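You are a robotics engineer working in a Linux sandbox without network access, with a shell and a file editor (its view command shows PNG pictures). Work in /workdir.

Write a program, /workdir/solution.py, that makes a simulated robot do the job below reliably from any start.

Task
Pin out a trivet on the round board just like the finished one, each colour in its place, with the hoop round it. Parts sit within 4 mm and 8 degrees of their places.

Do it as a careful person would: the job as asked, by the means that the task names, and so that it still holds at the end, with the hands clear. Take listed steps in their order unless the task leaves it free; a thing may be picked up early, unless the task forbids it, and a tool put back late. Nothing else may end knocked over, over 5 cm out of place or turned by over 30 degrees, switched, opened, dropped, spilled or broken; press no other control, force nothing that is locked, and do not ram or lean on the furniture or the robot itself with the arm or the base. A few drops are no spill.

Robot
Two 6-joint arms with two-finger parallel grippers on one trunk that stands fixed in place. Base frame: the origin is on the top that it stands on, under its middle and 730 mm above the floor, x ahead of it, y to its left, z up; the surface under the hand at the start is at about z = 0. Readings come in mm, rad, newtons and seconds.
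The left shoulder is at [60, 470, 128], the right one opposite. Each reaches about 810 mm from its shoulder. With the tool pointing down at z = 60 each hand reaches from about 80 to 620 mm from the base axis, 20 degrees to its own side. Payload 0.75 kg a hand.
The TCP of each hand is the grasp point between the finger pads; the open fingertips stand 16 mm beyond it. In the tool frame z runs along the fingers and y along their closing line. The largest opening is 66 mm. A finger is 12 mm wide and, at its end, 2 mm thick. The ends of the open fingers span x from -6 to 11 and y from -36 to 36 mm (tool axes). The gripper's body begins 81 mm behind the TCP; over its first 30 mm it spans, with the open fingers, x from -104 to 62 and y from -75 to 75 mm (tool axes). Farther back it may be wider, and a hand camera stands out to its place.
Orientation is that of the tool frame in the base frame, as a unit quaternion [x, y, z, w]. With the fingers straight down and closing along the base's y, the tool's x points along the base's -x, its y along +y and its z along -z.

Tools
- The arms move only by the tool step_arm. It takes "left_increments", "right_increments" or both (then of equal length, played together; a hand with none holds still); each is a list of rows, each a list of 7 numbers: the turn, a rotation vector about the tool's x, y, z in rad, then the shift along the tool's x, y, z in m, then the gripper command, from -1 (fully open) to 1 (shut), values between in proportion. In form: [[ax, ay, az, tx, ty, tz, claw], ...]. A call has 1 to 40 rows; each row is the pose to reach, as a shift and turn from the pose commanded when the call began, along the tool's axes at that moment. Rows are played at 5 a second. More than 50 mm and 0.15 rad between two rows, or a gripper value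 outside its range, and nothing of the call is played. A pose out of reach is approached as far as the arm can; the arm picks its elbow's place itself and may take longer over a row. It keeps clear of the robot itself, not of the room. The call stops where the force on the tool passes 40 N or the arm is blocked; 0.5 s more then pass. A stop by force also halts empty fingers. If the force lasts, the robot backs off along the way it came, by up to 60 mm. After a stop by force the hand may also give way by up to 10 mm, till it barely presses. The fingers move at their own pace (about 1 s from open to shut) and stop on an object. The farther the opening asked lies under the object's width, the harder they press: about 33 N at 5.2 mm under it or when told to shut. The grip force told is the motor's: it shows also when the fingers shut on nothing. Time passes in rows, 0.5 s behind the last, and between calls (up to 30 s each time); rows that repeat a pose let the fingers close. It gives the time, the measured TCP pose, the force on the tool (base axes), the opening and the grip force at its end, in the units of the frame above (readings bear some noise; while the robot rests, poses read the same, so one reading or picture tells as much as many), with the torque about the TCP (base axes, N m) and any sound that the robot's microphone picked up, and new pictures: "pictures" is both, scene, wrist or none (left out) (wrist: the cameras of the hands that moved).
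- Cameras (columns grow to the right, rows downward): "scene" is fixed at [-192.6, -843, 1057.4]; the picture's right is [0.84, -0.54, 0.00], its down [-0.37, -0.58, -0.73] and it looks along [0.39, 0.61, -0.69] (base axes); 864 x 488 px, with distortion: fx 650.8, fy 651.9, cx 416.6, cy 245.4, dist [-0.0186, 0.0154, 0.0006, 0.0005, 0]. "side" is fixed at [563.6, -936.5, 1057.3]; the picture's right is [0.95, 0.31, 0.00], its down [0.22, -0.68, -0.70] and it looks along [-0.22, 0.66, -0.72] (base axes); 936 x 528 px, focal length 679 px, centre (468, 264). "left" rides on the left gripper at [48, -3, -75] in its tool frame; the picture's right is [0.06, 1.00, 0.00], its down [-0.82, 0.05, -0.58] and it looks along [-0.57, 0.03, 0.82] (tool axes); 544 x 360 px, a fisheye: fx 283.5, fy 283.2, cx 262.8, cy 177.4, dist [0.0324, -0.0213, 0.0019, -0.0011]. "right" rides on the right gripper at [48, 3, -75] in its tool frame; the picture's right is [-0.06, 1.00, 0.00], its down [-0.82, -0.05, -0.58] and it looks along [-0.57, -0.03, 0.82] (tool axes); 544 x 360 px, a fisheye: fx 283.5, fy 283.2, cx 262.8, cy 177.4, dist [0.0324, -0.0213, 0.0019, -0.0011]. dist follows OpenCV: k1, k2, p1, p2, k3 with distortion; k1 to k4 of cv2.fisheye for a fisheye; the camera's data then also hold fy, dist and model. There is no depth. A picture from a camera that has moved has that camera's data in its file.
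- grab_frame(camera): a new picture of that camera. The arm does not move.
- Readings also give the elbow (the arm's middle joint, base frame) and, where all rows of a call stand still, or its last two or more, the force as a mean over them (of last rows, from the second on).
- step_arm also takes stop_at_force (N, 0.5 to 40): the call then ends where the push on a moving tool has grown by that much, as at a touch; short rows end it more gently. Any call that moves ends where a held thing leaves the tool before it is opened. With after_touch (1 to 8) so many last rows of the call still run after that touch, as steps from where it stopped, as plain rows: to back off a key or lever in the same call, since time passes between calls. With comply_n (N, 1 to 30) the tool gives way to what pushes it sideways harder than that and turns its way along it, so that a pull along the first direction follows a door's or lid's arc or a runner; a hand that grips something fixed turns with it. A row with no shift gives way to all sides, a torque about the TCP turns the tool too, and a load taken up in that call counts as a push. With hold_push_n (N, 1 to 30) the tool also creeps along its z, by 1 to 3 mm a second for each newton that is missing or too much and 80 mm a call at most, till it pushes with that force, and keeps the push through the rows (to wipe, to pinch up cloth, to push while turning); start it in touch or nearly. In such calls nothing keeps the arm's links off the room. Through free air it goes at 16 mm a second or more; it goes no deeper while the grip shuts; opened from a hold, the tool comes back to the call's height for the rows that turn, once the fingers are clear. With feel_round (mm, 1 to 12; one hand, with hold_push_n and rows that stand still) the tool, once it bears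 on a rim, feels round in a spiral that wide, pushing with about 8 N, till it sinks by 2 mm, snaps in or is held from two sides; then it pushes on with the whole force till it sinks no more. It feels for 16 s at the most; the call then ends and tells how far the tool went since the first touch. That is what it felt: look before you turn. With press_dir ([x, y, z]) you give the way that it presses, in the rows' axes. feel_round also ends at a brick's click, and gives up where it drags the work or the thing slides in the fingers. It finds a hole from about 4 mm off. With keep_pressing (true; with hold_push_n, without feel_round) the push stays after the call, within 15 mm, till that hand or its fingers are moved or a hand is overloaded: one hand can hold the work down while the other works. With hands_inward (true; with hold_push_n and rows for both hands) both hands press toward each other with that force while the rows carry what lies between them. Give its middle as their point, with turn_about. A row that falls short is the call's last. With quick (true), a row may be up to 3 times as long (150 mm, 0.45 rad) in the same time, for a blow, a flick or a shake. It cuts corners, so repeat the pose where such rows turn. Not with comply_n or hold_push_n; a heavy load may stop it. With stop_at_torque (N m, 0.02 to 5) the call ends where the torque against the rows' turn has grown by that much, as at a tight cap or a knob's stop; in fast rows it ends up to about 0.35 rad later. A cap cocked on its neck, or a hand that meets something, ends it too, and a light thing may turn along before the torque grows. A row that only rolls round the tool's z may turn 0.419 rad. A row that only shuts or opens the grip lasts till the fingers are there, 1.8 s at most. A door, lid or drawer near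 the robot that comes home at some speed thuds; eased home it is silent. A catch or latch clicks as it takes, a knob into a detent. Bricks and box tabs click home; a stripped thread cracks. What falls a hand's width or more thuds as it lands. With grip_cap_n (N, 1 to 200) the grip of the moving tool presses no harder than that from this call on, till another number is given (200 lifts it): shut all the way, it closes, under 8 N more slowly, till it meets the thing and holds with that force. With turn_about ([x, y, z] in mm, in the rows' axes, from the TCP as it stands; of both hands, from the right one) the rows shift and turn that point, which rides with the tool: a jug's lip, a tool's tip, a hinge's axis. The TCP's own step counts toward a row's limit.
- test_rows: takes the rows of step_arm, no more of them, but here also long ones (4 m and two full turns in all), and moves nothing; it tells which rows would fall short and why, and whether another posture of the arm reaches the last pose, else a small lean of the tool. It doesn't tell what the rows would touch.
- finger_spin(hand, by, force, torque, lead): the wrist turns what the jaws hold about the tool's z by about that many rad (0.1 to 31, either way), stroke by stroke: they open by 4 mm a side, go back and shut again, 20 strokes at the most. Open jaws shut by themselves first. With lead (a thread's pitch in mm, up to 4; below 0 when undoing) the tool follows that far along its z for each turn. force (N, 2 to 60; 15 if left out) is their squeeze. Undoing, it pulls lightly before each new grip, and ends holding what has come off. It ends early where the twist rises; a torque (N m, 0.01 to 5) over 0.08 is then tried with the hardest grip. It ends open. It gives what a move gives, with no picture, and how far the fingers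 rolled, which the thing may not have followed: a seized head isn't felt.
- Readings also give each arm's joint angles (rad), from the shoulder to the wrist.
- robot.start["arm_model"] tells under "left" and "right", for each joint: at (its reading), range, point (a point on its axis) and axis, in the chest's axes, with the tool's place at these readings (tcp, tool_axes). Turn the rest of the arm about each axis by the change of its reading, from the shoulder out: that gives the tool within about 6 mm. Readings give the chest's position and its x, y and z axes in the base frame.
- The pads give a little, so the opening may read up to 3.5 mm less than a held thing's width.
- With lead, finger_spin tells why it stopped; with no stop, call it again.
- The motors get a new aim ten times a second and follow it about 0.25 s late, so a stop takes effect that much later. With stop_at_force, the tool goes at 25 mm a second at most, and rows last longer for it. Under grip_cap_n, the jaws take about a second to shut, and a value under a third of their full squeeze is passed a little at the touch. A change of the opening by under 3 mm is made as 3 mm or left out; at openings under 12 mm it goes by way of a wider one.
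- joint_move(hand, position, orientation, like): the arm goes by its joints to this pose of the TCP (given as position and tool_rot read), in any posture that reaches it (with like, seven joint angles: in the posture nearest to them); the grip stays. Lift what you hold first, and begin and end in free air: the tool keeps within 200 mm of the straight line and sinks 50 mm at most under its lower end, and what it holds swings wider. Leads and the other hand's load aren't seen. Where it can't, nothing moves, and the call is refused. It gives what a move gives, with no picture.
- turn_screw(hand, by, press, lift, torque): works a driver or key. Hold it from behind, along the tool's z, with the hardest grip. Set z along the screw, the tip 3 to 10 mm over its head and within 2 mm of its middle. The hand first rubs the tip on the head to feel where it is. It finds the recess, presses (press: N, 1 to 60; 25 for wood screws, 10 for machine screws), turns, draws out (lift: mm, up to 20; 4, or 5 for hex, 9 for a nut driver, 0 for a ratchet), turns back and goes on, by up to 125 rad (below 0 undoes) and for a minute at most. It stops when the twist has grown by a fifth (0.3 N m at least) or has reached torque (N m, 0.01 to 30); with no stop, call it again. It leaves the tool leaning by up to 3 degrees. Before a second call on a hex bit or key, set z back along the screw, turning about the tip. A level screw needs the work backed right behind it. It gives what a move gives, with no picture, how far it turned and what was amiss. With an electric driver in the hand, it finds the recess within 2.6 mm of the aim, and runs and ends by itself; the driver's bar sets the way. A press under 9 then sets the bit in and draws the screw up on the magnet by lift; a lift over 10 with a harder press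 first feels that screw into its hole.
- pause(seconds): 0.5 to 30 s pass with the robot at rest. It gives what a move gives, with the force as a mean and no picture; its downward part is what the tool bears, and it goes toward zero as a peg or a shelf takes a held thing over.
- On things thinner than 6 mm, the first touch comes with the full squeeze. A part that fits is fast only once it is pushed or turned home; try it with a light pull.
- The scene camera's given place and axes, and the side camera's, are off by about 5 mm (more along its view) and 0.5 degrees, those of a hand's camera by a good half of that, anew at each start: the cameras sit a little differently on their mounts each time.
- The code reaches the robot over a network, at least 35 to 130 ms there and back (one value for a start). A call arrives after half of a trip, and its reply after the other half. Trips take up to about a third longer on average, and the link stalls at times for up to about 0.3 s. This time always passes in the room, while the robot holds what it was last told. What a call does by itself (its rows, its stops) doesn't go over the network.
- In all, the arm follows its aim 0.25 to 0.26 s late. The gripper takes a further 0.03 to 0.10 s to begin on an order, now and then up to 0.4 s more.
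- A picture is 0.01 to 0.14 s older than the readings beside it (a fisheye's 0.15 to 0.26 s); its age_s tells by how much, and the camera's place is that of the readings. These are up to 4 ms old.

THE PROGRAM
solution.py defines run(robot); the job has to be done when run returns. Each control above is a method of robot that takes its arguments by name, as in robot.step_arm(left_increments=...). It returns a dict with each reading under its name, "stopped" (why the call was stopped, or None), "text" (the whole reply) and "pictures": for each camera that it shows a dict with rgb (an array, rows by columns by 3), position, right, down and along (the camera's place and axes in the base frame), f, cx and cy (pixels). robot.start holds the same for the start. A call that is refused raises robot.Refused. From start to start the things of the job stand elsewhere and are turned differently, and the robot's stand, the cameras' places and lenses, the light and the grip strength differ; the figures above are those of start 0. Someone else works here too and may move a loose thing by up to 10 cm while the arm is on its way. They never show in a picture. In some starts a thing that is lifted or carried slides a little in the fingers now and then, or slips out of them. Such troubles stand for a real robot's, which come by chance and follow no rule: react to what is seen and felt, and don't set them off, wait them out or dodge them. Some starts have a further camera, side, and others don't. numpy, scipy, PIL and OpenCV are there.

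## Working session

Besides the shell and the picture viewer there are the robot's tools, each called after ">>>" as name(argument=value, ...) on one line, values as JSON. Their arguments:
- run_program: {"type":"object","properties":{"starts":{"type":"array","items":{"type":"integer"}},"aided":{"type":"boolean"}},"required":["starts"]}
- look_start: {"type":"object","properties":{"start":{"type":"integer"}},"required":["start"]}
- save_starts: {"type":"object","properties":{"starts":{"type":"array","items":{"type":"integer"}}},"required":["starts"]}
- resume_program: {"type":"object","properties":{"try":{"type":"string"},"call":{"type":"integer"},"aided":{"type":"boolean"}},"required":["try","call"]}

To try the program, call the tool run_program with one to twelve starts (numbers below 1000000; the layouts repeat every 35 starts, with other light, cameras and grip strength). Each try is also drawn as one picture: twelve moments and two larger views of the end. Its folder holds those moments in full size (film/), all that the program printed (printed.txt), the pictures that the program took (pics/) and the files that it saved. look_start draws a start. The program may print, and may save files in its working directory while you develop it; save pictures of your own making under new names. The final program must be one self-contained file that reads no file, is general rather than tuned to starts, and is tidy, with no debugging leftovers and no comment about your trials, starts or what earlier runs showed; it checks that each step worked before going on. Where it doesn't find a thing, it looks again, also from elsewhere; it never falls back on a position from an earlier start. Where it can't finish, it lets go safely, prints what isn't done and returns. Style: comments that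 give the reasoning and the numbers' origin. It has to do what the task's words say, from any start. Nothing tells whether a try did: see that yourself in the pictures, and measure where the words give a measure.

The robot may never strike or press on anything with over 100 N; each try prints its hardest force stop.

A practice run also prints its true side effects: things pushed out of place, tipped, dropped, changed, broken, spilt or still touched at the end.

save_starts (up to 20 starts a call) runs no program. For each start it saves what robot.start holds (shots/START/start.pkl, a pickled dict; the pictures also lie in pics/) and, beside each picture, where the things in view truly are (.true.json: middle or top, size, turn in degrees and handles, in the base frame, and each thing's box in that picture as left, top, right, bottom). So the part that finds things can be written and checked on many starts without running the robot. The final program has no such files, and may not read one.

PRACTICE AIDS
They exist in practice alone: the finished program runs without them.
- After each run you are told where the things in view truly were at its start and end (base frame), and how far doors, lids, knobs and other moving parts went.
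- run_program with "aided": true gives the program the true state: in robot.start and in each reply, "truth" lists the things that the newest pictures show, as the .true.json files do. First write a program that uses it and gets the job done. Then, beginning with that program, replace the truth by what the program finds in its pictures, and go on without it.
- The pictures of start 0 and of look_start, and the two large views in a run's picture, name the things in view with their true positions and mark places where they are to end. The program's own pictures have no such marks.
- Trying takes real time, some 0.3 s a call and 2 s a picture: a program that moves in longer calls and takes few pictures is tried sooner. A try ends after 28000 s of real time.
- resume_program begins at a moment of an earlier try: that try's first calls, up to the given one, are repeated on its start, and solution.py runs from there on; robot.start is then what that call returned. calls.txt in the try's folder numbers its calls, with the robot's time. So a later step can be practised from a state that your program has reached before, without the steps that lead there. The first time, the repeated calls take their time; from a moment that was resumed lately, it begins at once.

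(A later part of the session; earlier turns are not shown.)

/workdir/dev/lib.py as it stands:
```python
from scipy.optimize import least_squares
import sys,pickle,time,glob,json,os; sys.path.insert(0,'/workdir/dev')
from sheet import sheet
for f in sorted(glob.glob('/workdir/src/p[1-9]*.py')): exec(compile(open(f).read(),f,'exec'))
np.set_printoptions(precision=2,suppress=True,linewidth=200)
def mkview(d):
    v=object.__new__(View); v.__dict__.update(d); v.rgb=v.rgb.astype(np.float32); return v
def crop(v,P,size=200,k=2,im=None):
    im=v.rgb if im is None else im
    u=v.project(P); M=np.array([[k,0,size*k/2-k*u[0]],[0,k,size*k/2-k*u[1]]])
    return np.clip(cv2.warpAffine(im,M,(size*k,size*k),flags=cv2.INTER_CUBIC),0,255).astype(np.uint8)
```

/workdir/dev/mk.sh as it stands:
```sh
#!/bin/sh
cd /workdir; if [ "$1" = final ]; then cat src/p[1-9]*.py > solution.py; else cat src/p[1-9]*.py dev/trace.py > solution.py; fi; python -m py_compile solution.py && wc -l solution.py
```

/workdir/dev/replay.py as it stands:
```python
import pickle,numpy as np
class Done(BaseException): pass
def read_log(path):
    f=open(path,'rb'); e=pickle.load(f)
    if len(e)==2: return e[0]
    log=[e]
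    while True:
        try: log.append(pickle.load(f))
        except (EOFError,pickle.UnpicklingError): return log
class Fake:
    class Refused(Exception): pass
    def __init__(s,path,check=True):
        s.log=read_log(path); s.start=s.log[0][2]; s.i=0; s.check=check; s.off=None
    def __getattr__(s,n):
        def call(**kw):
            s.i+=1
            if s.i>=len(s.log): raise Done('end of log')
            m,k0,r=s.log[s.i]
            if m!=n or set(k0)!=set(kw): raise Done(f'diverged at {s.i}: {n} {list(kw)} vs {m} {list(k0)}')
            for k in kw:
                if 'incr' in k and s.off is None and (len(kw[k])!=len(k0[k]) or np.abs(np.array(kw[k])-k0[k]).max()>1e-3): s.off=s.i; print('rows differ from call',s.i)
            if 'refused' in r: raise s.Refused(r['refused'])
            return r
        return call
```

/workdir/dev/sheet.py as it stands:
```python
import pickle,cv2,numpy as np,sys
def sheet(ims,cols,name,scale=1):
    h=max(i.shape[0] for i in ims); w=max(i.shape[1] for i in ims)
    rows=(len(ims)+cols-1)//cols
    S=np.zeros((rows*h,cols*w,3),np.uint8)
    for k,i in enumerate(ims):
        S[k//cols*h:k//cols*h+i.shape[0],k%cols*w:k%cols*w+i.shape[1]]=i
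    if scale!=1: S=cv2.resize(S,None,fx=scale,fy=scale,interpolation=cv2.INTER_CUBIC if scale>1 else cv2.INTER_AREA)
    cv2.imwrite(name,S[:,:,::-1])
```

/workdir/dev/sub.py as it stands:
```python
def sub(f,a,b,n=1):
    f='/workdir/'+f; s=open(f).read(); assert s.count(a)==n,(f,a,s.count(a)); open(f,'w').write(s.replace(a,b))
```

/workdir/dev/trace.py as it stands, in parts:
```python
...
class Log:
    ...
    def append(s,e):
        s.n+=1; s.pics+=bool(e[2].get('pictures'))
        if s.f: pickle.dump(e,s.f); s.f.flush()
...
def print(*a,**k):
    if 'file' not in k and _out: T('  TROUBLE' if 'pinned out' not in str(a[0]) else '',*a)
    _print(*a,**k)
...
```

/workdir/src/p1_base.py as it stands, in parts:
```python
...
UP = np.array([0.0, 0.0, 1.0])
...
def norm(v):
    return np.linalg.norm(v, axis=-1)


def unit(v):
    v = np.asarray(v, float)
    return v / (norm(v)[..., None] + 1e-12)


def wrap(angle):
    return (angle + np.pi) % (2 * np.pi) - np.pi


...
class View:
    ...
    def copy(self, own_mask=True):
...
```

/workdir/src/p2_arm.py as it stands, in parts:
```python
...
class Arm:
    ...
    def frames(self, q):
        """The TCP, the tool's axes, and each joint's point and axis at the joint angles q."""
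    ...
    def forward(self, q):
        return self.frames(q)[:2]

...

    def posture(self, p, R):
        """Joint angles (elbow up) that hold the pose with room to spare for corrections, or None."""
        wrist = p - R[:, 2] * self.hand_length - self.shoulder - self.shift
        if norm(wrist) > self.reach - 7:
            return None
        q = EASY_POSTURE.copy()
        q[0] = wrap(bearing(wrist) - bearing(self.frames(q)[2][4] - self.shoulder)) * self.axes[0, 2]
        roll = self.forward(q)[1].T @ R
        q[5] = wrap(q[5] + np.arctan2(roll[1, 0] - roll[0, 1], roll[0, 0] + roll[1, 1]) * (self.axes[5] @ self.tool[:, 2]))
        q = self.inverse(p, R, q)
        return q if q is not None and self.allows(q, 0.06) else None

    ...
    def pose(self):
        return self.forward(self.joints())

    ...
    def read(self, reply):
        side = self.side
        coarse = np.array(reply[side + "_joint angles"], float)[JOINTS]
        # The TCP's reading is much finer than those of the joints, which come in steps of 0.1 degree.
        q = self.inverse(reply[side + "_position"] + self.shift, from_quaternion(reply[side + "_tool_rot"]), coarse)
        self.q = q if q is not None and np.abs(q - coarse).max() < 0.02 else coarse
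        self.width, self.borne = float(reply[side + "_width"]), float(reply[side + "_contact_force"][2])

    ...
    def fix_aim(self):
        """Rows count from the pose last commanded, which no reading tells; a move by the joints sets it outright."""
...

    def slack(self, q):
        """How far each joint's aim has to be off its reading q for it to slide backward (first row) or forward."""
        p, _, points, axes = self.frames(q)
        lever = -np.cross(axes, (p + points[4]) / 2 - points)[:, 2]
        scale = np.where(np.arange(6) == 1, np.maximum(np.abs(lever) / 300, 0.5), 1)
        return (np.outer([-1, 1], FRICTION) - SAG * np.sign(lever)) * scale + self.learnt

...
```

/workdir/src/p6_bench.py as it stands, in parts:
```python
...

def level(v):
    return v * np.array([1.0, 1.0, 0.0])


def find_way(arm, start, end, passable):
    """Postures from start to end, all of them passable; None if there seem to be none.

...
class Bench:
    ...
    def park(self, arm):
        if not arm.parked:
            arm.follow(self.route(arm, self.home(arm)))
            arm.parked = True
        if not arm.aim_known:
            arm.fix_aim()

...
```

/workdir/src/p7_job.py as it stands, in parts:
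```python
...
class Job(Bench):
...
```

```bash
cd /workdir; cat dev/rl.py; cat > /tmp/a.py <<'E'
import pickle,numpy as np
np.set_printoptions(precision=3,suppress=True,linewidth=200)
f=open('runs/019_start743/log.pkl','rb')
while True:
    try: n,kw,r=pickle.load(f)
    except EOFError: break
    print(n,list(kw),r.get('right_joint angles'),r.get('right_position'),r.get('right_elbow'),r.get('right_contact_force'),r.get('stopped'))
    if 'right_increments' in kw: print(len(kw['right_increments']),np.array(kw['right_increments'])[[0,5,10,20,-1]])
    if n=='start': print(r['arm_model']['right']['range'], r['arm_model']['right']['at'])
E
python /tmp/a.py
```

```text
exec(open('/workdir/dev/lib.py').read())
from replay import Fake,Done
def load_run(run,upto='cal'):
    """re-derives the calibration from a run's first calls (any code version), returns job and log"""
    f=Fake(f'/workdir/runs/{run}/log.pkl'); log=f.log
    j=Job(f); A={a.side:a for a in j.arms}
    for i,(n,kw,r) in enumerate(log):
        P=r.get('pictures') or {}
        if n=='grab_frame' and 'scene' in P:
            v=View(P['scene']); j.board=Board(board_candidates(v)[0][1]); j.map_room(find_stand(v,30))
        elif n=='step_arm' and P:
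            arm=A[list(P)[0]]; arm.read(r); view=arm.view(r); board=Board(j.board.centre,j.board.yaw)
            if abs(norm(view.p-board.centre))>330 or norm(np.cross(view.R@arm.mount[1].T@SIGHT,board.centre-view.p))>100:
                if len(A['right'].sights)>=3: break
                continue
            if not arm.sights: board.centre=min((p for _,p in board_candidates(view)),key=lambda p:norm(p-board.centre))
            view,_=board.locate_camera(view,(25,15),(15,3*DEG)); board.yaw+=board.turn_seen(view)
            view,spots=board.locate_camera(view,(10,5,3,3),(15,5*DEG))
            if spots>=6: arm.sights.append(Sight(view,board)); calibrate(j.arms,j.board)
        if i>19: break
    j.log=log; j.A=A
    return j
def view_at(j,i):
    r=j.log[i][2]; side=list(r['pictures'])[0]; arm=j.A[side]
    k=i
    while side+'_position' not in j.log[k][2]: k-=1
    arm.read(j.log[k][2]); v=arm.view(r); v.side=side; v.truth=r.get('truth'); v.i=i
    return v
def draw(im,v,part,col=(255,0,255),k=1,off=(0,0)):
    for u in (v.project(part.outline(v)[0])-off)*k: cv2.circle(im,(int(u[0]+k/2),int(u[1]+k/2)),1,col,-1)
def save(name,ims,cols=3):
    h=max(i.shape[0] for i in ims); w=max(i.shape[1] for i in ims); rows=(len(ims)+cols-1)//cols
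    S=np.zeros((rows*h,cols*w,3),np.uint8)
    for n,i in enumerate(ims): S[n//cols*h:n//cols*h+i.shape[0],n%cols*w:n%cols*w+i.shape[1]]=np.clip(i,0,255)
    cv2.imwrite(name,S[...,::-1])
start [] [0.984, 0.911, 0.0, 0.164, 0.0, 2.108, 0.979] [353.0, -29.6, 208.3] [212.1, -242.0, 264.9] [-1.1, -1.5, -2.7] None
[[-3.05433, 3.05433], [-1.81514, 1.22173], [0.0, 0.0], [0.03491, 3.10669], [-3.05433, 3.05433], [-1.8326, 2.19911], [-3.05433, 3.05433]] [0.98349, 0.91036, 0.0, 0.16406, 0.00035, 2.10923, 0.97965]
step_arm ['left_increments'] [0.984, 0.93, 0.0, 0.119, -0.002, 2.131, 0.979] [353.2, -30.5, 209.6] [213.1, -240.0, 260.0] [2.9, 4.0, 3.2] None
joint_move ['hand', 'position', 'orientation', 'like'] [0.984, 0.93, 0.0, 0.119, -0.002, 2.131, 0.979] [353.2, -30.5, 209.7] [213.1, -240.0, 260.0] [2.6, 4.8, 3.4] None
step_arm ['right_increments'] [0.712, 0.848, 0.0, 0.019, 0.007, 2.218, 0.716] [441.6, -140.1, 276.3] [260.1, -297.0, 282.0] [-7.9, -6.6, -8.1] stopped in row 30 (right hand): the arm was blocked; the commanded pose is now the measured one
30 [[-0.037 -0.025 -0.    -0.    -0.005 -0.022 -1.   ]
 [-0.04  -0.028  0.    -0.036 -0.058 -0.048 -1.   ]
 [-0.041 -0.032  0.001 -0.064 -0.167 -0.078 -1.   ]
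 [-0.038 -0.04   0.003  0.004 -0.371 -0.059 -1.   ]
 [-0.034 -0.043  0.004  0.095 -0.441  0.002 -1.   ]]
step_arm ['right_increments'] [0.089, 0.73, 0.0, 0.019, 0.047, 2.218, 0.133] [540.8, -419.7, 335.0] [302.9, -447.8, 311.9] [-8.6, -1.0, -7.5] stopped in row 29 (right hand): the arm was blocked; the commanded pose is now the measured one
29 [[-0.031 -0.052  0.04   0.007  0.005 -0.022 -1.   ]
 [-0.037 -0.092  0.116  0.007  0.004 -0.036 -1.   ]
 [-0.004 -0.077  0.085 -0.007 -0.084 -0.06  -1.   ]
 [ 0.038 -0.018  0.025  0.087 -0.272 -0.032 -1.   ]
 [ 0.038  0.019 -0.001  0.183 -0.332  0.032 -1.   ]]
```

```bash
cd /workdir; cat src/p7_job.py
```

```text
# ---------------------------------------------------------------- the job

class Grip:
    """How a kind of part is held.

    depths: tool z of its middle, the firmest first; the others keep the fingertips off what it lies on.
    opening: to come down round it, 5 mm or more a side. widths: what the gripper reads on it.
    tilts: least, best and greatest lean of the hand (degrees) at which the camera sees it well enough to place it.
    release: how high over its seat it is let go, so that the fingertips stay over the rosettes.
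    """

    def __init__(self, depths, opening, widths, tilts, release):
        self.depths, self.opening, self.widths, self.tilts, self.release = depths, opening, widths, tilts, release


GRIPS = {ROSETTE: Grip((11.5, 13, 14.3), 66, (51, 58), (-6, 8, 31), 10.5),
         BEAD: Grip((11, 13, 14.5), 30, (12, 19.5), (-26, -3, 26), 8),
         HOOP: Grip((14, 16, 18), 22, (1, 9), (-16, 0, 26), 3)}
PAD = 3.0           # tool x of the middle of the fingertips
HOVER = 22.0        # the last look at a part is taken from this far over it
MAX_LEAN = 46 * DEG
# A part finds its pin from 2 mm off; after a miss it is tried that much ahead, behind and to the sides.
RETRIES = [(0, 0), (0, 0), (1.8, 0), (-1.8, 0), (0, 1.8), (0, -1.8)]


def holds(arm):
    """Whether the fingers still stand as far apart as their load is wide."""
    return bool(arm.load) and GRIPS[arm.load.kind].widths[0] < arm.width < GRIPS[arm.load.kind].widths[1]


def lean_for(load):
    """The hand's tilt and roll at which its load stands upright."""
    x, y, z = load.axis * np.sign(load.axis[2] + 1e-9)
    return np.arctan2(x, z), np.clip(-np.arctan2(y, z), -0.15, 0.15)


def release_height(load):
    """A load that sits deep in the fingers is let go higher, by 3 mm at most, as they reach farther down beside it."""
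    grip = GRIPS[load.kind]
    return grip.release + np.clip(grip.depths[0] - load.centre[2], 0, 3)


def cheapest(options, extra):
    """Of options (cost, ...), the one for which cost + extra(...)[0] is least: (that sum, the rest of what extra gave)."""
    best = None
    for cost, *option in sorted(options, key=lambda option: option[0]):
        if best and cost >= best[0]:
            break
        more = extra(*option)
        if more and (not best or cost + more[0] < best[0]):
            best = (cost + more[0], *more[1:])
    return best


class Job(Bench):
    def __init__(self, robot):
        super().__init__(robot)
        self.seats, self.failed_grasps = [], []

    # Planning.

    def work_posture(self, arm, p, R, load, fingers, heights):
        """(cost, posture) for gripping or letting go in this pose; None if it is out of reach or in the way of things."""
        turn = wrap(bearing(np.cross(R[:, 1], UP)) - bearing(p - arm.shoulder))
        P = p + fingers @ R.T
        cost = next((cost for margin, cost in ((6, 0), (4, 1), (2, 4)) if heights.gap(P, margin) > 1), None)
        q = None if cost is None else arm.posture(p, R)
        if q is None:
            return None
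        # The last bit down is done without the wrist, so the hand leans differently above the work.
        hover = arm.shifted(q, load.centre * [1, 0, 1], HOVER * UP)
        above, lean = arm.forward(hover)
        raised = arm.posture(above + max(self.rise(above, lean, load), 0) * UP, lean)
        if raised is None:
            return None
        tight = {28: 0, 16: 0.2, 8: 1, 4: 4}.get(min(self.room(arm, posture) for posture in (q, hover, raised)))
        # Near full stretch shoulder and elbow work against each other, and their friction spoils fine moves.
        stretch = max(0, norm(p - R[:, 2] * arm.hand_length - arm.shoulder) / arm.reach - 0.85) / 0.1
        return None if tight is None else (cost + tight + (turn / (110 * DEG)) ** 2 + stretch ** 2, q)

    def plan_release(self, arm, load, centre, heights, tilt, roll):
        """(cost, posture) that holds the load with its middle at centre and the hand at this lean."""
        width = 2 * load.kind.radius if load.kind is not HOOP else 5
        fingers = finger_points(width, width + 10)

        def extra(yaw):
            R = pointing(bearing(centre - arm.shoulder) + yaw * DEG, tilt, roll)
            return self.work_posture(arm, centre - R @ load.centre, R, load, fingers, heights)

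        return cheapest([(abs(yaw) / 1000, yaw) for yaw in range(-160, 161, 10)], extra)

    def plan_seating(self, arm, load, seat, heights):
        grip = GRIPS[seat.kind]
        if not grip.tilts[0] - 5 <= lean_for(load)[0] / DEG <= grip.tilts[2] + 5:
            return None
        return self.plan_release(arm, load, seat.centre + release_height(load) * UP, heights, *lean_for(load))

    def plan_grasp(self, part, seat):
        """The arm, its posture and the load's pose in the hand; if it can be, so that the part can go straight to its seat."""
        grip, heights, seating = GRIPS[part.kind], self.obstacles(part), {}
        low, best, high = grip.tilts
        fingers = finger_points(2 * part.kind.radius if part.kind is not HOOP else 5, grip.opening)
        # The fingers close across the part's axis. Failing that, a bead can be taken any way to get it into the open.
        axes = [(0, part.axis), (0, -part.axis)] + ([(8, UP)] if part.kind is BEAD and part.tilt() > 5 * DEG else [])
        options = []
        for (cost, axis), yaw, tilt in itertools.product(axes, range(0, 360, 12), range(-90, 91, 6)):
            if axis[2] < -0.7:
                continue
            R = turn_between(UP, axis) @ pointing(bearing(axis) + yaw * DEG, tilt * DEG)
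            lean = np.arccos(np.clip(-R[2, 2], -1, 1))
            if abs(R[2, 1]) < 0.2 and lean < MAX_LEAN:
                cost += min(((tilt - best) / 14) ** 2, 4 + abs(tilt - best) / 20) + (lean / (35 * DEG)) ** 2
                cost += 5 * sum(norm(rotvec(R.T @ other)) < 25 * DEG for other in self.failed_grasps)
                for arm, (k, depth), side in itertools.product(self.arms, enumerate(grip.depths),
                                                               (-HOOP_WALL, HOOP_WALL) if part.kind is HOOP else (0,)):
                    options.append((cost + k + 0.2 * arm.parked, arm, R, np.array([PAD, side, depth])))

        def extra(arm, R, centre):
            load = Part(part.kind, part.colour, centre, R.T @ part.axis)
            grasp = self.work_posture(arm, part.centre - R @ centre, R, load, fingers, heights)
            if not grasp:
                return None
            tilt = round(lean_for(load)[0] / DEG)
            key = (arm, tilt, centre[1])
            if key not in seating:
                suits = part.alike(seat) and low <= tilt <= high and abs(load.axis[1]) < 0.1
                seating[key] = suits and self.plan_seating(arm, load, seat, heights)
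            # Setting it down on the way to take it anew costs as much as a tight squeeze and a poor view together.
            return grasp[0] + (seating[key][0] if seating[key] else 9), arm, grasp[1], load, bool(seating[key])

        plan = cheapest(options, extra)
        if not plan:
            raise Trouble(f"no hand can get at the {part}")
        return plan[1:]

    # Handling.

    def pick(self, part, arm, q, load):
        grip, pad = GRIPS[part.kind], load.centre * [1, 0, 1]
        R = arm.forward(q)[1]
        self.failed_grasps.append(R)
        arm.opening = grip.opening
        view = self.travel(arm, arm.shifted(q, pad, HOVER * UP))
        # Away from the board the arm is off by a few mm, differently in each posture, but little in height.
        seen = part.fit(view, doubt([3, 3, 0.5], [0.01, 0.01, 0]), (16, 7, 3, 2))
        if seen.match < 0.45:
            raise Trouble(f"the {part} is no longer where it was")
        goal = seen.centre + R @ (pad - load.centre)
        arm.settle(pad, goal + HOVER * UP, 1.5, 5, 2)
        arm.nudge(pad, goal + 2 * UP)
        arm.settle(pad, goal, 1.2, 0.8, 6)
        # Fingertips that have landed on the part stay 5 mm or more too high.
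        off = arm.place_of(pad) - goal
        if norm(level(off)) > 3 or abs(off[2]) > 4.5:
            raise Trouble(f"the fingers did not get down round the {part}")
        load = seen.within(*arm.pose())
        view = arm.grip(0, look=True)
        # The closing fingers centre the part between them and set its axis across them.
        load.centre[1] = np.sign(load.centre[1]) * HOOP_WALL if part.kind is HOOP else 0
        load.axis = unit(load.axis * [1, abs(load.axis[1]) > 0.25, 1])
        load.covariance = doubt(0, 0)
        arm.load, load.swell = load, None
        self.check_load(arm, view, [1.5, 1, 1], [0.02, 0.06, 0.02])
        arm.nudge(pad, goal + 14 * UP)
        self.failed_grasps.pop()

    def check_load(self, arm, view, shift=(2.5, 0.3, 2.5), turn=(0.01, 0.1, 0.01)):
        """Refits the load's pose in the hand; it may have slid, turned about the fingers' closing line, or gone."""
        load = arm.load
        if not holds(arm):
            raise Trouble(f"the {load} is not in the fingers")
        view = view.copy(False)
        view.p, view.R = arm.mount
        slack = doubt(shift, turn, load.centre * [0, 1, 0])

        def merit(fit):
            """A clear bore speaks for a bead's tilt; else the pose that asks for less movement is the likelier."""
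            return fit.match + min(fit.bore, 0.35) - 0.25 * fit.angle_to(load) - 0.02 * norm(fit.centre - load.centre)

        # A wide search can catch on other edges, so it has to do clearly better than one that stays close to an earlier fit.
        best = load.fit(view, doubt(0.3, 0.003), (3, 2), load.swell)
        top = merit(best) + (-0.15 if load.swell is None else 0.15)
        for angle in (0, 18, -18, 36, -36, 54, -54, 75, -75):
            start = Part(load.kind, load.colour, load.centre, rot([0, angle * DEG, 0]) @ load.axis, load.covariance)
            fit = start.fit(view, slack, (14, 6, 3, 2), load.swell)
            if merit(fit) > top:
                best, top = fit, merit(fit)
            if top > (1 if load.kind is BEAD else max(0.45, 0.75 * load.match)):
                break
        if best.match < 0.35:
            raise Trouble(f"the {load} does not show in the fingers")
        # Distance is judged poorly by size: where nothing has moved across the picture, the first fit holds.
        moved = norm(np.cross(best.centre - load.centre, unit(load.centre - view.p)))
        if load.swell is None or moved > 0.5 or best.angle_to(load) > min(4 * DEG, 1.5 / load.kind.radius):
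            arm.load = best

    def board_shift(self, arm, view, point):
        """How far from its place in the model this view shows a point over the board."""
        placed = self.by_board(view, [arm.load.placed(*view.tool)])
        return view.p + view.R @ placed.R.T @ (point - placed.p) - point

    @staticmethod
    def underside(load):
        """The middle of the load's lower face, in tool axes."""
        return load.centre + load.axis * np.sign(load.axis[2]) * load.kind.half

    def lower(self, arm, goal):
        """Brings the load's underside to the goal. A nudge would tip the hand, too much so for the wide hoop."""
        point = self.underside(arm.load)
        if arm.load.kind is HOOP:
            p, R = arm.pose()
            arm.go(p + goal - arm.place_of(point), R)
        else:
            arm.nudge(point, goal)

    def insert(self, arm, seat):
        """Threads the load onto its pin, or lays it round the rest; tells whether it is there, ready to be let go."""
        foot = seat.centre - seat.kind.half * UP
        tip = foot + PIN_HEIGHT * UP
        for ahead, aside in RETRIES:
            plan = self.plan_seating(arm, arm.load, seat, self.obstacles())
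            if not plan:
                return False
            p, R = arm.forward(plan[1])
            forward, way = unit(np.cross(R[:, 1], UP)), (PIN_HEIGHT + 14 - release_height(arm.load)) * UP
            # A bead waits a little beyond its pin, so that the camera sees the pin itself.
            hover = (arm.posture(p + way, R) if seat.kind is HOOP else
                     arm.shifted(plan[1], self.underside(arm.load), way + 12 * forward * (seat.kind is BEAD)))
            planned, leeway = arm.load, (2 if seat.kind is HOOP else 5) * DEG
            view = self.travel(arm, plan[1] if hover is None else hover)
            self.check_load(arm, view)
            if arm.load.angle_to(planned) > leeway:
                continue
            shift = self.board_shift(arm, view, tip)
            offset = ahead * forward + aside * np.cross(UP, forward)
            self.lower(arm, tip + shift + offset + 6 * UP)
            view = arm.look()
            self.check_load(arm, view)
            if arm.load.angle_to(planned) > 1.5 * leeway:
                continue
            shift = (shift + self.board_shift(arm, view, tip)) / 2 + offset
            # The last bit of the way onto the pin is left to the shoulder, so that no other joint can jump.
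            point = self.underside(arm.load)
            arc = arm.levers(arm.joints(), point)[1][1]
            arc = UP if seat.kind is HOOP else arc / arc[2]
            arm.settle(point, tip + shift + 3.5 * arc, 0.6, 1.8, 8)
            self.lower(arm, arm.place_of(point) - (arm.place_of(point) - tip - shift + 4 * UP)[2] * arc)
            goal = foot + shift + release_height(arm.load) * UP
            self.lower(arm, goal)
            arm.settle(self.underside(arm.load), goal, 2, 1.5, 2, press=True)
            self.check_load(arm, arm.look())
            # What has missed its pin holds the soft arm up, is pushed aside, or tips in the fingers.
            off, tilt = arm.place_of(self.underside(arm.load)) - goal, arm.load.placed(*arm.pose()).tilt()
            if norm(level(off)) < 4 and off[2] < 5 and tilt < (4 if seat.kind is HOOP else 25) * DEG:
                return True
            self.lower(arm, tip + shift + 12 * UP)
        return False

    def set_down(self, arm, seat):
        """Lowers the load onto a bare spot of the table that both this arm and the one nearest to its seat reach well."""
        load, heights = arm.load, self.obstacles()
        bare = ((heights.top < 0) & (self.wood == 0)).astype(np.uint8)
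        space = cv2.distanceTransform(bare, cv2.DIST_L2, 5) * Heights.CELL
        spots = block((20, -460, 0), (580, 460, 0), 20)
        spots = spots[space[heights.cells(spots)] > load.kind.radius + 16]
        helper = min(self.arms, key=lambda other: norm(other.shoulder - seat.centre)) if load.kind is not HOOP else arm
        cost = sum(np.maximum(np.abs(norm(level(spots - other.shoulder)) - 380) - 110, 0) for other in (arm, helper))
        cost += 0.2 * norm(spots - seat.centre) + 2 * np.maximum(170 - norm(spots), 0) - np.minimum(space[heights.cells(spots)], 45)
        # The fingertips stay over the table, which turns a tipped part upright as it is lowered.
        tilt, roll = lean_for(load)
        tilt = np.clip(tilt, -32 * DEG, 44 * DEG)
        height = max(load.kind.half + 1.5, 2.5 - ((TIPS - load.centre) @ pointing(0, tilt, roll)[2]).min())
        for spot in spots[np.argsort(cost)][:120]:
            plan = self.plan_release(arm, load, spot + height * UP, heights, tilt, roll)
            if plan:
                self.check_load(arm, self.travel(arm, arm.shifted(plan[1], load.centre, HOVER * UP)))
                arm.nudge(arm.load.centre, spot + (height + 2) * UP)
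                arm.settle(arm.load.centre, spot + height * UP, 3, 1, 3)
                return
        raise Trouble(f"there is no room to set the {load} down")

    def let_go(self, arm):
        """Opens a little, rises clear, and notes where the part has to be looked for."""
        part, point = arm.load.placed(*arm.pose()), arm.load.centre * [1, 0, 1]
        part.centre[2] = part.kind.half + BOARD_HEIGHT * self.on_board(part)
        arm.load = None
        self.loose.append(part)
        arm.grip(max(arm.width + 9, 15))
        arm.nudge(point, arm.place_of(point) + 24 * UP)
        return part

    # Checking.

    @staticmethod
    def sits(part, seat):
        """Within the 4 mm and 8 degrees that are asked; only a pin lets a part lie that close to its seat."""
        # A bead's pin hides the bore that tells its tilt, and leaves it none; the hoop has 3 mm of play round the rest.
        tilt, play = {BEAD: (90, 2.8), ROSETTE: (5, 2.8), HOOP: (3, 3.8)}[part.kind]
        off = part.centre - seat.centre
        return norm(level(off)) < play and abs(off[2]) < play and part.tilt() <= tilt * DEG

    def shows(self, view, seat):
        """Whether this view, placed by the board, shows the right part lying in the seat."""
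        part = seat.fit(view, doubt([1, 1, 1.5], 0.07), (5, 3, 2))
        # Its colour was checked before it was picked up, so a clear outline will do where the light hides the colour.
        needed = {seat.colour: seat.kind.sure - 0.28, None: seat.kind.sure}.get(part.colour_seen(view), 1)
        return part.match > needed and part.seen > 0.6 and self.sits(part, seat)

    def review(self):
        """Looks over the whole board; what no view shows in its seat is dealt with again."""
        doubtful = list(self.seated)
        for view in itertools.islice(self.views_of(self.board.centre, 250), 3):
            view = self.by_board(view)
            doubtful = [seat for seat in doubtful if not self.shows(view, seat)]
            if not doubtful:
                break
        for seat in doubtful:
            self.seated.remove(seat)
            self.loose.append(Part(seat.kind, seat.colour, seat.centre))

    # The whole job.

    def search(self, kind, near):
        """Looks to take: at this spot, then at all the table outward from it, and all that again from other sides."""
        for turn, offset in ((0, 0), (60, 60), (-60, -60)):
            self.ruled_out = []
            yield near, turn
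            # From afar a blurred striped rosette passes for a cream one, so the parts of that kind get a close look.
            yield from [(part.centre, turn, 175) for part in self.loose if part.kind is kind]
            spots = block((20, -400, 0), (530, 380, 0), 200) + [offset, offset, 0]
            yield from ((spot, turn) for spot in sorted(spots, key=lambda spot: norm(spot - near)))

    def in_the_way(self, seat):
        """A part that has come to lie across this seat and does not belong there; None if the seat is free."""
        for hint in [part for part in self.loose if part.overlaps(seat) and not part.alike(seat)]:
            part = self.inspect(hint)
            if part and part.overlaps(seat):
                return part
            self.loose += [part] if part else []
        return None

    def locate(self, seat):
        """A loose part of the kind and colour for this seat."""
        looks = None
        for _ in range(110):
            hints = [part for part in self.loose if part.alike(seat)]
            if hints:
                hint = min(hints, key=lambda part: norm(part.centre - seat.centre))
                part = self.inspect(hint)
                if part:
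                    return part
                # It has rolled off or been moved, most likely not far.
                self.survey(hint.centre)
                looks = looks or self.search(seat.kind, hint.centre)
            else:
                looks = looks or self.search(seat.kind, seat.centre)
                look = next(looks, None)
                if look is None:
                    break
                self.survey(*look)
        return None

    def lay_aside(self, arm, seat):
        """Gets a load that is still held down to a bare spot or, failing that, to just over what lies under it."""
        if self.rise(*arm.pose(), arm.load) < 20:
            try:
                return self.set_down(arm, seat)
            except Trouble as trouble:
                print(f"While setting the {arm.load} down: {trouble}.")
        p, R = arm.pose()
        fall = self.obstacles(arm.load.placed(p, R)).gap(p + self.shape(arm.load) @ R.T, 4)
        if fall > 8 and holds(arm):
            arm.go(p - (fall - 4) * UP, R)

    def recover(self, seat):
        """Empties the hands: what is still held is set down, and what has gone is looked for under the hand."""
        for arm in self.arms:
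            try:
                if holds(arm):
                    self.lay_aside(arm, seat)
            except Trouble as trouble:
                print(f"While lowering the {arm.load}: {trouble}.")
            if arm.load:
                self.let_go(arm)

    def fill(self, seat):
        """Finds the part for this seat and puts it there, as often as it takes."""
        self.failed_grasps = []
        for _ in range(10):
            try:
                self.recover(seat)
                part = self.in_the_way(seat) or self.locate(seat)
                if part is None:
                    print(f"No {seat} was found.")
                    return
                if part.alike(seat) and self.sits(part, seat):
                    self.seated.append(seat)
                    return
                self.loose.append(part)
                arm, q, load, direct = self.plan_grasp(part, seat)
                self.pick(part, arm, q, load)
                self.loose.remove(part)
                inserted = direct and self.insert(arm, seat)
                if not inserted:
                    self.set_down(arm, seat)
                part = self.let_go(arm)
                for view in itertools.islice(self.views_of(seat.centre, 250 if seat.kind is HOOP else 175), 2 * inserted):
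                    if self.shows(self.by_board(view), seat):
                        self.loose.remove(part)
                        self.seated.append(seat)
                        return
            except SETBACKS as trouble:
                print(f"Trying again for the {seat}: {trouble}.")
        self.recover(seat)

    def work(self):
        for arm in self.arms:
            self.park(arm)
        self.find_board_and_stand()
        for arm in self.arms:
            self.calibrate(arm)
        colours = self.read_sample()
        self.seats = [Part(kind, colour, pin + kind.half * UP) for kind, colour, pin in zip(KINDS, colours, self.board.world(PINS))]
        self.seats.append(Part(HOOP, "striped", self.board.centre + HOOP.half * UP))
        for row, y in enumerate((-400, -220, -40, 150, 340)):
            for x in (70, 270, 470)[::1 if row % 2 else -1]:
                self.survey(np.array([x, y, 0.0]))
        # Rosettes come first, as they would catch on the beads, and the hoop last, as it would be in the fingers' way.
        for kinds in [(ROSETTE,)] * 3 + [(ROSETTE, BEAD)] * 2 + [(ROSETTE, BEAD, HOOP)] * 3:
            empty = [seat for seat in self.seats if seat.kind in kinds and seat not in self.seated]
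            for seat in empty:
                self.fill(seat)
            if empty:
                self.review()


def run(robot):
    job = Job(robot)
    try:
        job.work()
    except SETBACKS as trouble:
        print(f"Stopping: {trouble}.")
    for arm in job.arms:
        try:
            if arm.load:
                job.let_go(arm)
            job.park(arm)
        except Trouble as trouble:
            print(f"While clearing away, {trouble}.")
    missing = [str(seat) for seat in job.seats if seat not in job.seated]
    if not job.seats:
        print("Not done: no part has been placed.")
    else:
        print("Not done: " + ", ".join(missing) + "." if missing else "The trivet is pinned out, with the hoop round it.")
```

```bash
cd /workdir; cat dev/lib.py | head -40; cat dev/q6.py; ls shots | wc -l; ls runs | wc -l; df -h /workdir | tail -1
```

```text
from scipy.optimize import least_squares
import sys,pickle,time,glob,json,os; sys.path.insert(0,'/workdir/dev')
from sheet import sheet
for f in sorted(glob.glob('/workdir/src/p[1-9]*.py')): exec(compile(open(f).read(),f,'exec'))
np.set_printoptions(precision=2,suppress=True,linewidth=200)
def mkview(d):
    v=object.__new__(View); v.__dict__.update(d); v.rgb=v.rgb.astype(np.float32); return v
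def crop(v,P,size=200,k=2,im=None):
    im=v.rgb if im is None else im
    u=v.project(P); M=np.array([[k,0,size*k/2-k*u[0]],[0,k,size*k/2-k*u[1]]])
    return np.clip(cv2.warpAffine(im,M,(size*k,size*k),flags=cv2.INTER_CUBIC),0,255).astype(np.uint8)
exec(open('/workdir/dev/rl.py').read())
S=[]
for f in glob.glob('shots/*/start.pkl'):
    s=pickle.load(open(f,'rb')); S.append([*s['left_position'],*s['right_position'],*np.array(s['left_joint angles'])[[3,4,5]],*np.array(s['right_joint angles'])[[3,4,5]]])
for f in glob.glob('runs/01[2-8]*/log.pkl'):
    s=pickle.load(open(f,'rb')); s=s[2] if len(s)==3 else None
    if s: S.append([*s['left_position'],*s['right_position'],*np.array(s['left_joint angles'])[[3,4,5]],*np.array(s['right_joint angles'])[[3,4,5]]])
S=np.array(S); print(len(S)); print(S.min(0)); print(S.max(0))
f=Fake('/workdir/runs/018_start743/log.pkl'); j=Job(f); rng=np.random.default_rng(0)
bad=n=0
for k in range(400):
    a=j.arms[k%2]; lo,hi=S.min(0)[3*(k%2):][:3]-30,S.max(0)[3*(k%2):][:3]+30
    q=a.inverse(rng.uniform(lo,hi),pointing(0),np.array([.9,.4,1,0,1.7,.9]))
    if q is None or q[2]<.03: continue
    a.q=q; n+=1; r=j.route(a,j.home(a))
    if r is None: bad+=1; print('no route',a.side,q,a.forward(q)[0])
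print(n,bad)
# the seed: compare with many other seeds
miss=tot=0
for k in range(1500):
    a=j.arms[k%2]; p=np.array([rng.uniform(0,600),rng.uniform(-450,450),rng.uniform(0,300)]); R=pointing(rng.uniform(-3.1,3.1),rng.uniform(-.7,.7),rng.uniform(-.2,.2))
    q=a.posture(p,R); keep=EASY_POSTURE.copy(); alt=None
    for seed in ([0,-.5,2.1,0,1.6,0],[0,.5,.8,0,1.8,0],[0,0,1.5,0,1,0]):
        EASY_POSTURE[:]=seed; alt=a.posture(p,R) if alt is None else alt
    EASY_POSTURE[:]=keep
    tot+=alt is not None; miss+=q is None and alt is not None
print('missed',miss,'of',tot)
35
103
/dev/vda        252G   18G   64G  22% /
```

```bash
cd /workdir; cat > /tmp/a.py <<'E'
exec(open('/workdir/dev/rl.py').read())
np.set_printoptions(precision=3,suppress=True,linewidth=200)
f=Fake('/workdir/runs/019_start743/log.pkl'); j=Job(f); a=j.arms[1]
for e in (0.03,0.1,0.16,0.2,0.25,0.3,0.4,0.5,0.6,0.8):
    q=a.q.copy(); q[2]=e; P=a.frames(q)[2]; print(e, round(a.reach-norm(P[4]-a.shoulder),2))
E=[]
for g in glob.glob('shots/*/start.pkl'):
    s=pickle.load(open(g,'rb')); E.append((s['right_joint angles'][3],s['left_joint angles'][3],g.split('/')[1]))
for g in glob.glob('runs/01[2-9]*/log.pkl'):
    s=pickle.load(open(g,'rb')); s=s[2] if len(s)==3 else None
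    if s: E.append((s['right_joint angles'][3],s['left_joint angles'][3],g.split('/')[1]))
print(sorted(E)[:14]); print(sorted(E,key=lambda e:e[1])[:5])
E
python /tmp/a.py
```

```text
0.03 2.08
0.1 0.7
0.16 0.1
0.2 0.0
0.25 0.22
0.3 0.82
0.4 3.15
0.5 6.99
0.6 12.32
0.8 27.42
[(0.164, 1.414, '018_start743'), (0.164, 1.414, '019_start743'), (0.243, 1.431, '25'), (0.253, 1.454, '013_start265'), (0.255, 1.587, '18'), (0.34, 1.538, '019_start787'), (0.391, 1.614, '1'), (0.412, 1.585, '018_start767'), (0.443, 1.351, '015_start587'), (0.447, 1.635, '019_start803'), (0.463, 1.566, '014_start530'), (0.471, 1.621, '014_start528'), (0.483, 1.597, '016_start656'), (0.501, 1.222, '017_start710')]
[(0.501, 1.222, '017_start710'), (0.78, 1.276, '5'), (0.723, 1.297, '6'), (0.508, 1.302, '23'), (0.724, 1.307, '014_start540')]
```

```bash
cd /workdir; cp -r src bak/src_c9; cat > /tmp/e.py <<'E'
exec(open('/workdir/dev/sub.py').read())
sub('src/p2_arm.py','''        wrist = p - R[:, 2] * self.hand_length - self.shoulder - self.shift
        if norm(wrist) > self.reach - 7:
''','''        wrist = self.wrist(p, R)
        if norm(wrist) > self.reach - 7:
''')
sub('src/p2_arm.py','''    def posture(self, p, R):
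''','''    def wrist(self, p, R):
        """The way from the shoulder to the wrist in this pose."""
        return p - R[:, 2] * self.hand_length - self.shoulder - self.shift

    def posture(self, p, R):
''')
sub('src/p2_arm.py','''    def slack(self, q):
''','''    def bend_elbow(self):
        """Rows may bend a nearly straight elbow the wrong way, into its stop; a short move by the joints does not."""
        p, R = self.pose()
        wrist = self.wrist(p, R)
        q = self.posture(p + 20 * UP - 45 * unit(level(wrist)), R)
        if norm(wrist) > self.reach - 5 and q is not None:
            self.aim = q - self.offsets
            self.fix_aim()

    def slack(self, q):
''')
sub('src/p6_bench.py','''def level(v):
    return v * np.array([1.0, 1.0, 0.0])


''','')
sub('src/p1_base.py','''def wrap(angle):
''','''def level(v):
    return v * np.array([1.0, 1.0, 0.0])


def wrap(angle):
''')
sub('src/p7_job.py','''norm(p - R[:, 2] * arm.hand_length - arm.shoulder) / arm.reach''','''norm(arm.wrist(p, R)) / arm.reach''')
sub('src/p7_job.py','''        for arm in self.arms:
            self.park(arm)
        self.find_board''','''        for arm in self.arms:
            arm.bend_elbow()
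            self.park(arm)
        self.find_board''')
E
cat dev/sub.py; python /tmp/e.py; dev/mk.sh; cat > /tmp/a.py <<'E'
exec(open('/workdir/dev/rl.py').read())
np.set_printoptions(precision=3,suppress=True,linewidth=200)
for run in ('019_start743','013_start265','019_start787','018_start767'):
    f=Fake(f'/workdir/runs/{run}/log.pkl'); j=Job(f); a=j.arms[1]
    a.fix_aim=lambda: print('move',a.q,a.aim,[a.forward(q)[0].round().tolist() for q in np.linspace(a.q,a.aim,5)])
    a.bend_elbow()
E
python /tmp/a.py
```

```text
def sub(f,a,b,n=1):
    f='/workdir/'+f; s=open(f).read(); assert s.count(a)==n,(f,a,s.count(a)); open(f,'w').write(s.replace(a,b))
2048 solution.py
move [0.984 0.911 0.164 0.    2.108 0.979] [ 0.984  0.518  0.822 -0.     1.842  0.979] [[353.0, -29.0, 208.0], [350.0, -34.0, 216.0], [344.0, -42.0, 223.0], [337.0, -53.0, 227.0], [328.0, -67.0, 228.0]]
move [1.119 0.835 0.261 0.004 2.059 1.116] [1.119 0.494 0.813 0.004 1.849 1.115] [[289.0, 4.0, 223.0], [286.0, -3.0, 230.0], [282.0, -12.0, 236.0], [276.0, -23.0, 240.0], [270.0, -36.0, 243.0]]
move [1.12  0.794 0.343 0.001 2.019 1.116] [1.12  0.486 0.826 0.001 1.843 1.116] [[289.0, 3.0, 222.0], [285.0, -5.0, 229.0], [281.0, -14.0, 235.0], [275.0, -25.0, 240.0], [269.0, -38.0, 242.0]]
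move [1.117 0.761 0.408 0.    1.988 1.113] [1.117 0.476 0.845 0.    1.837 1.113] [[289.0, -0.0, 222.0], [285.0, -8.0, 229.0], [281.0, -17.0, 234.0], [275.0, -28.0, 239.0], [269.0, -40.0, 242.0]]
```

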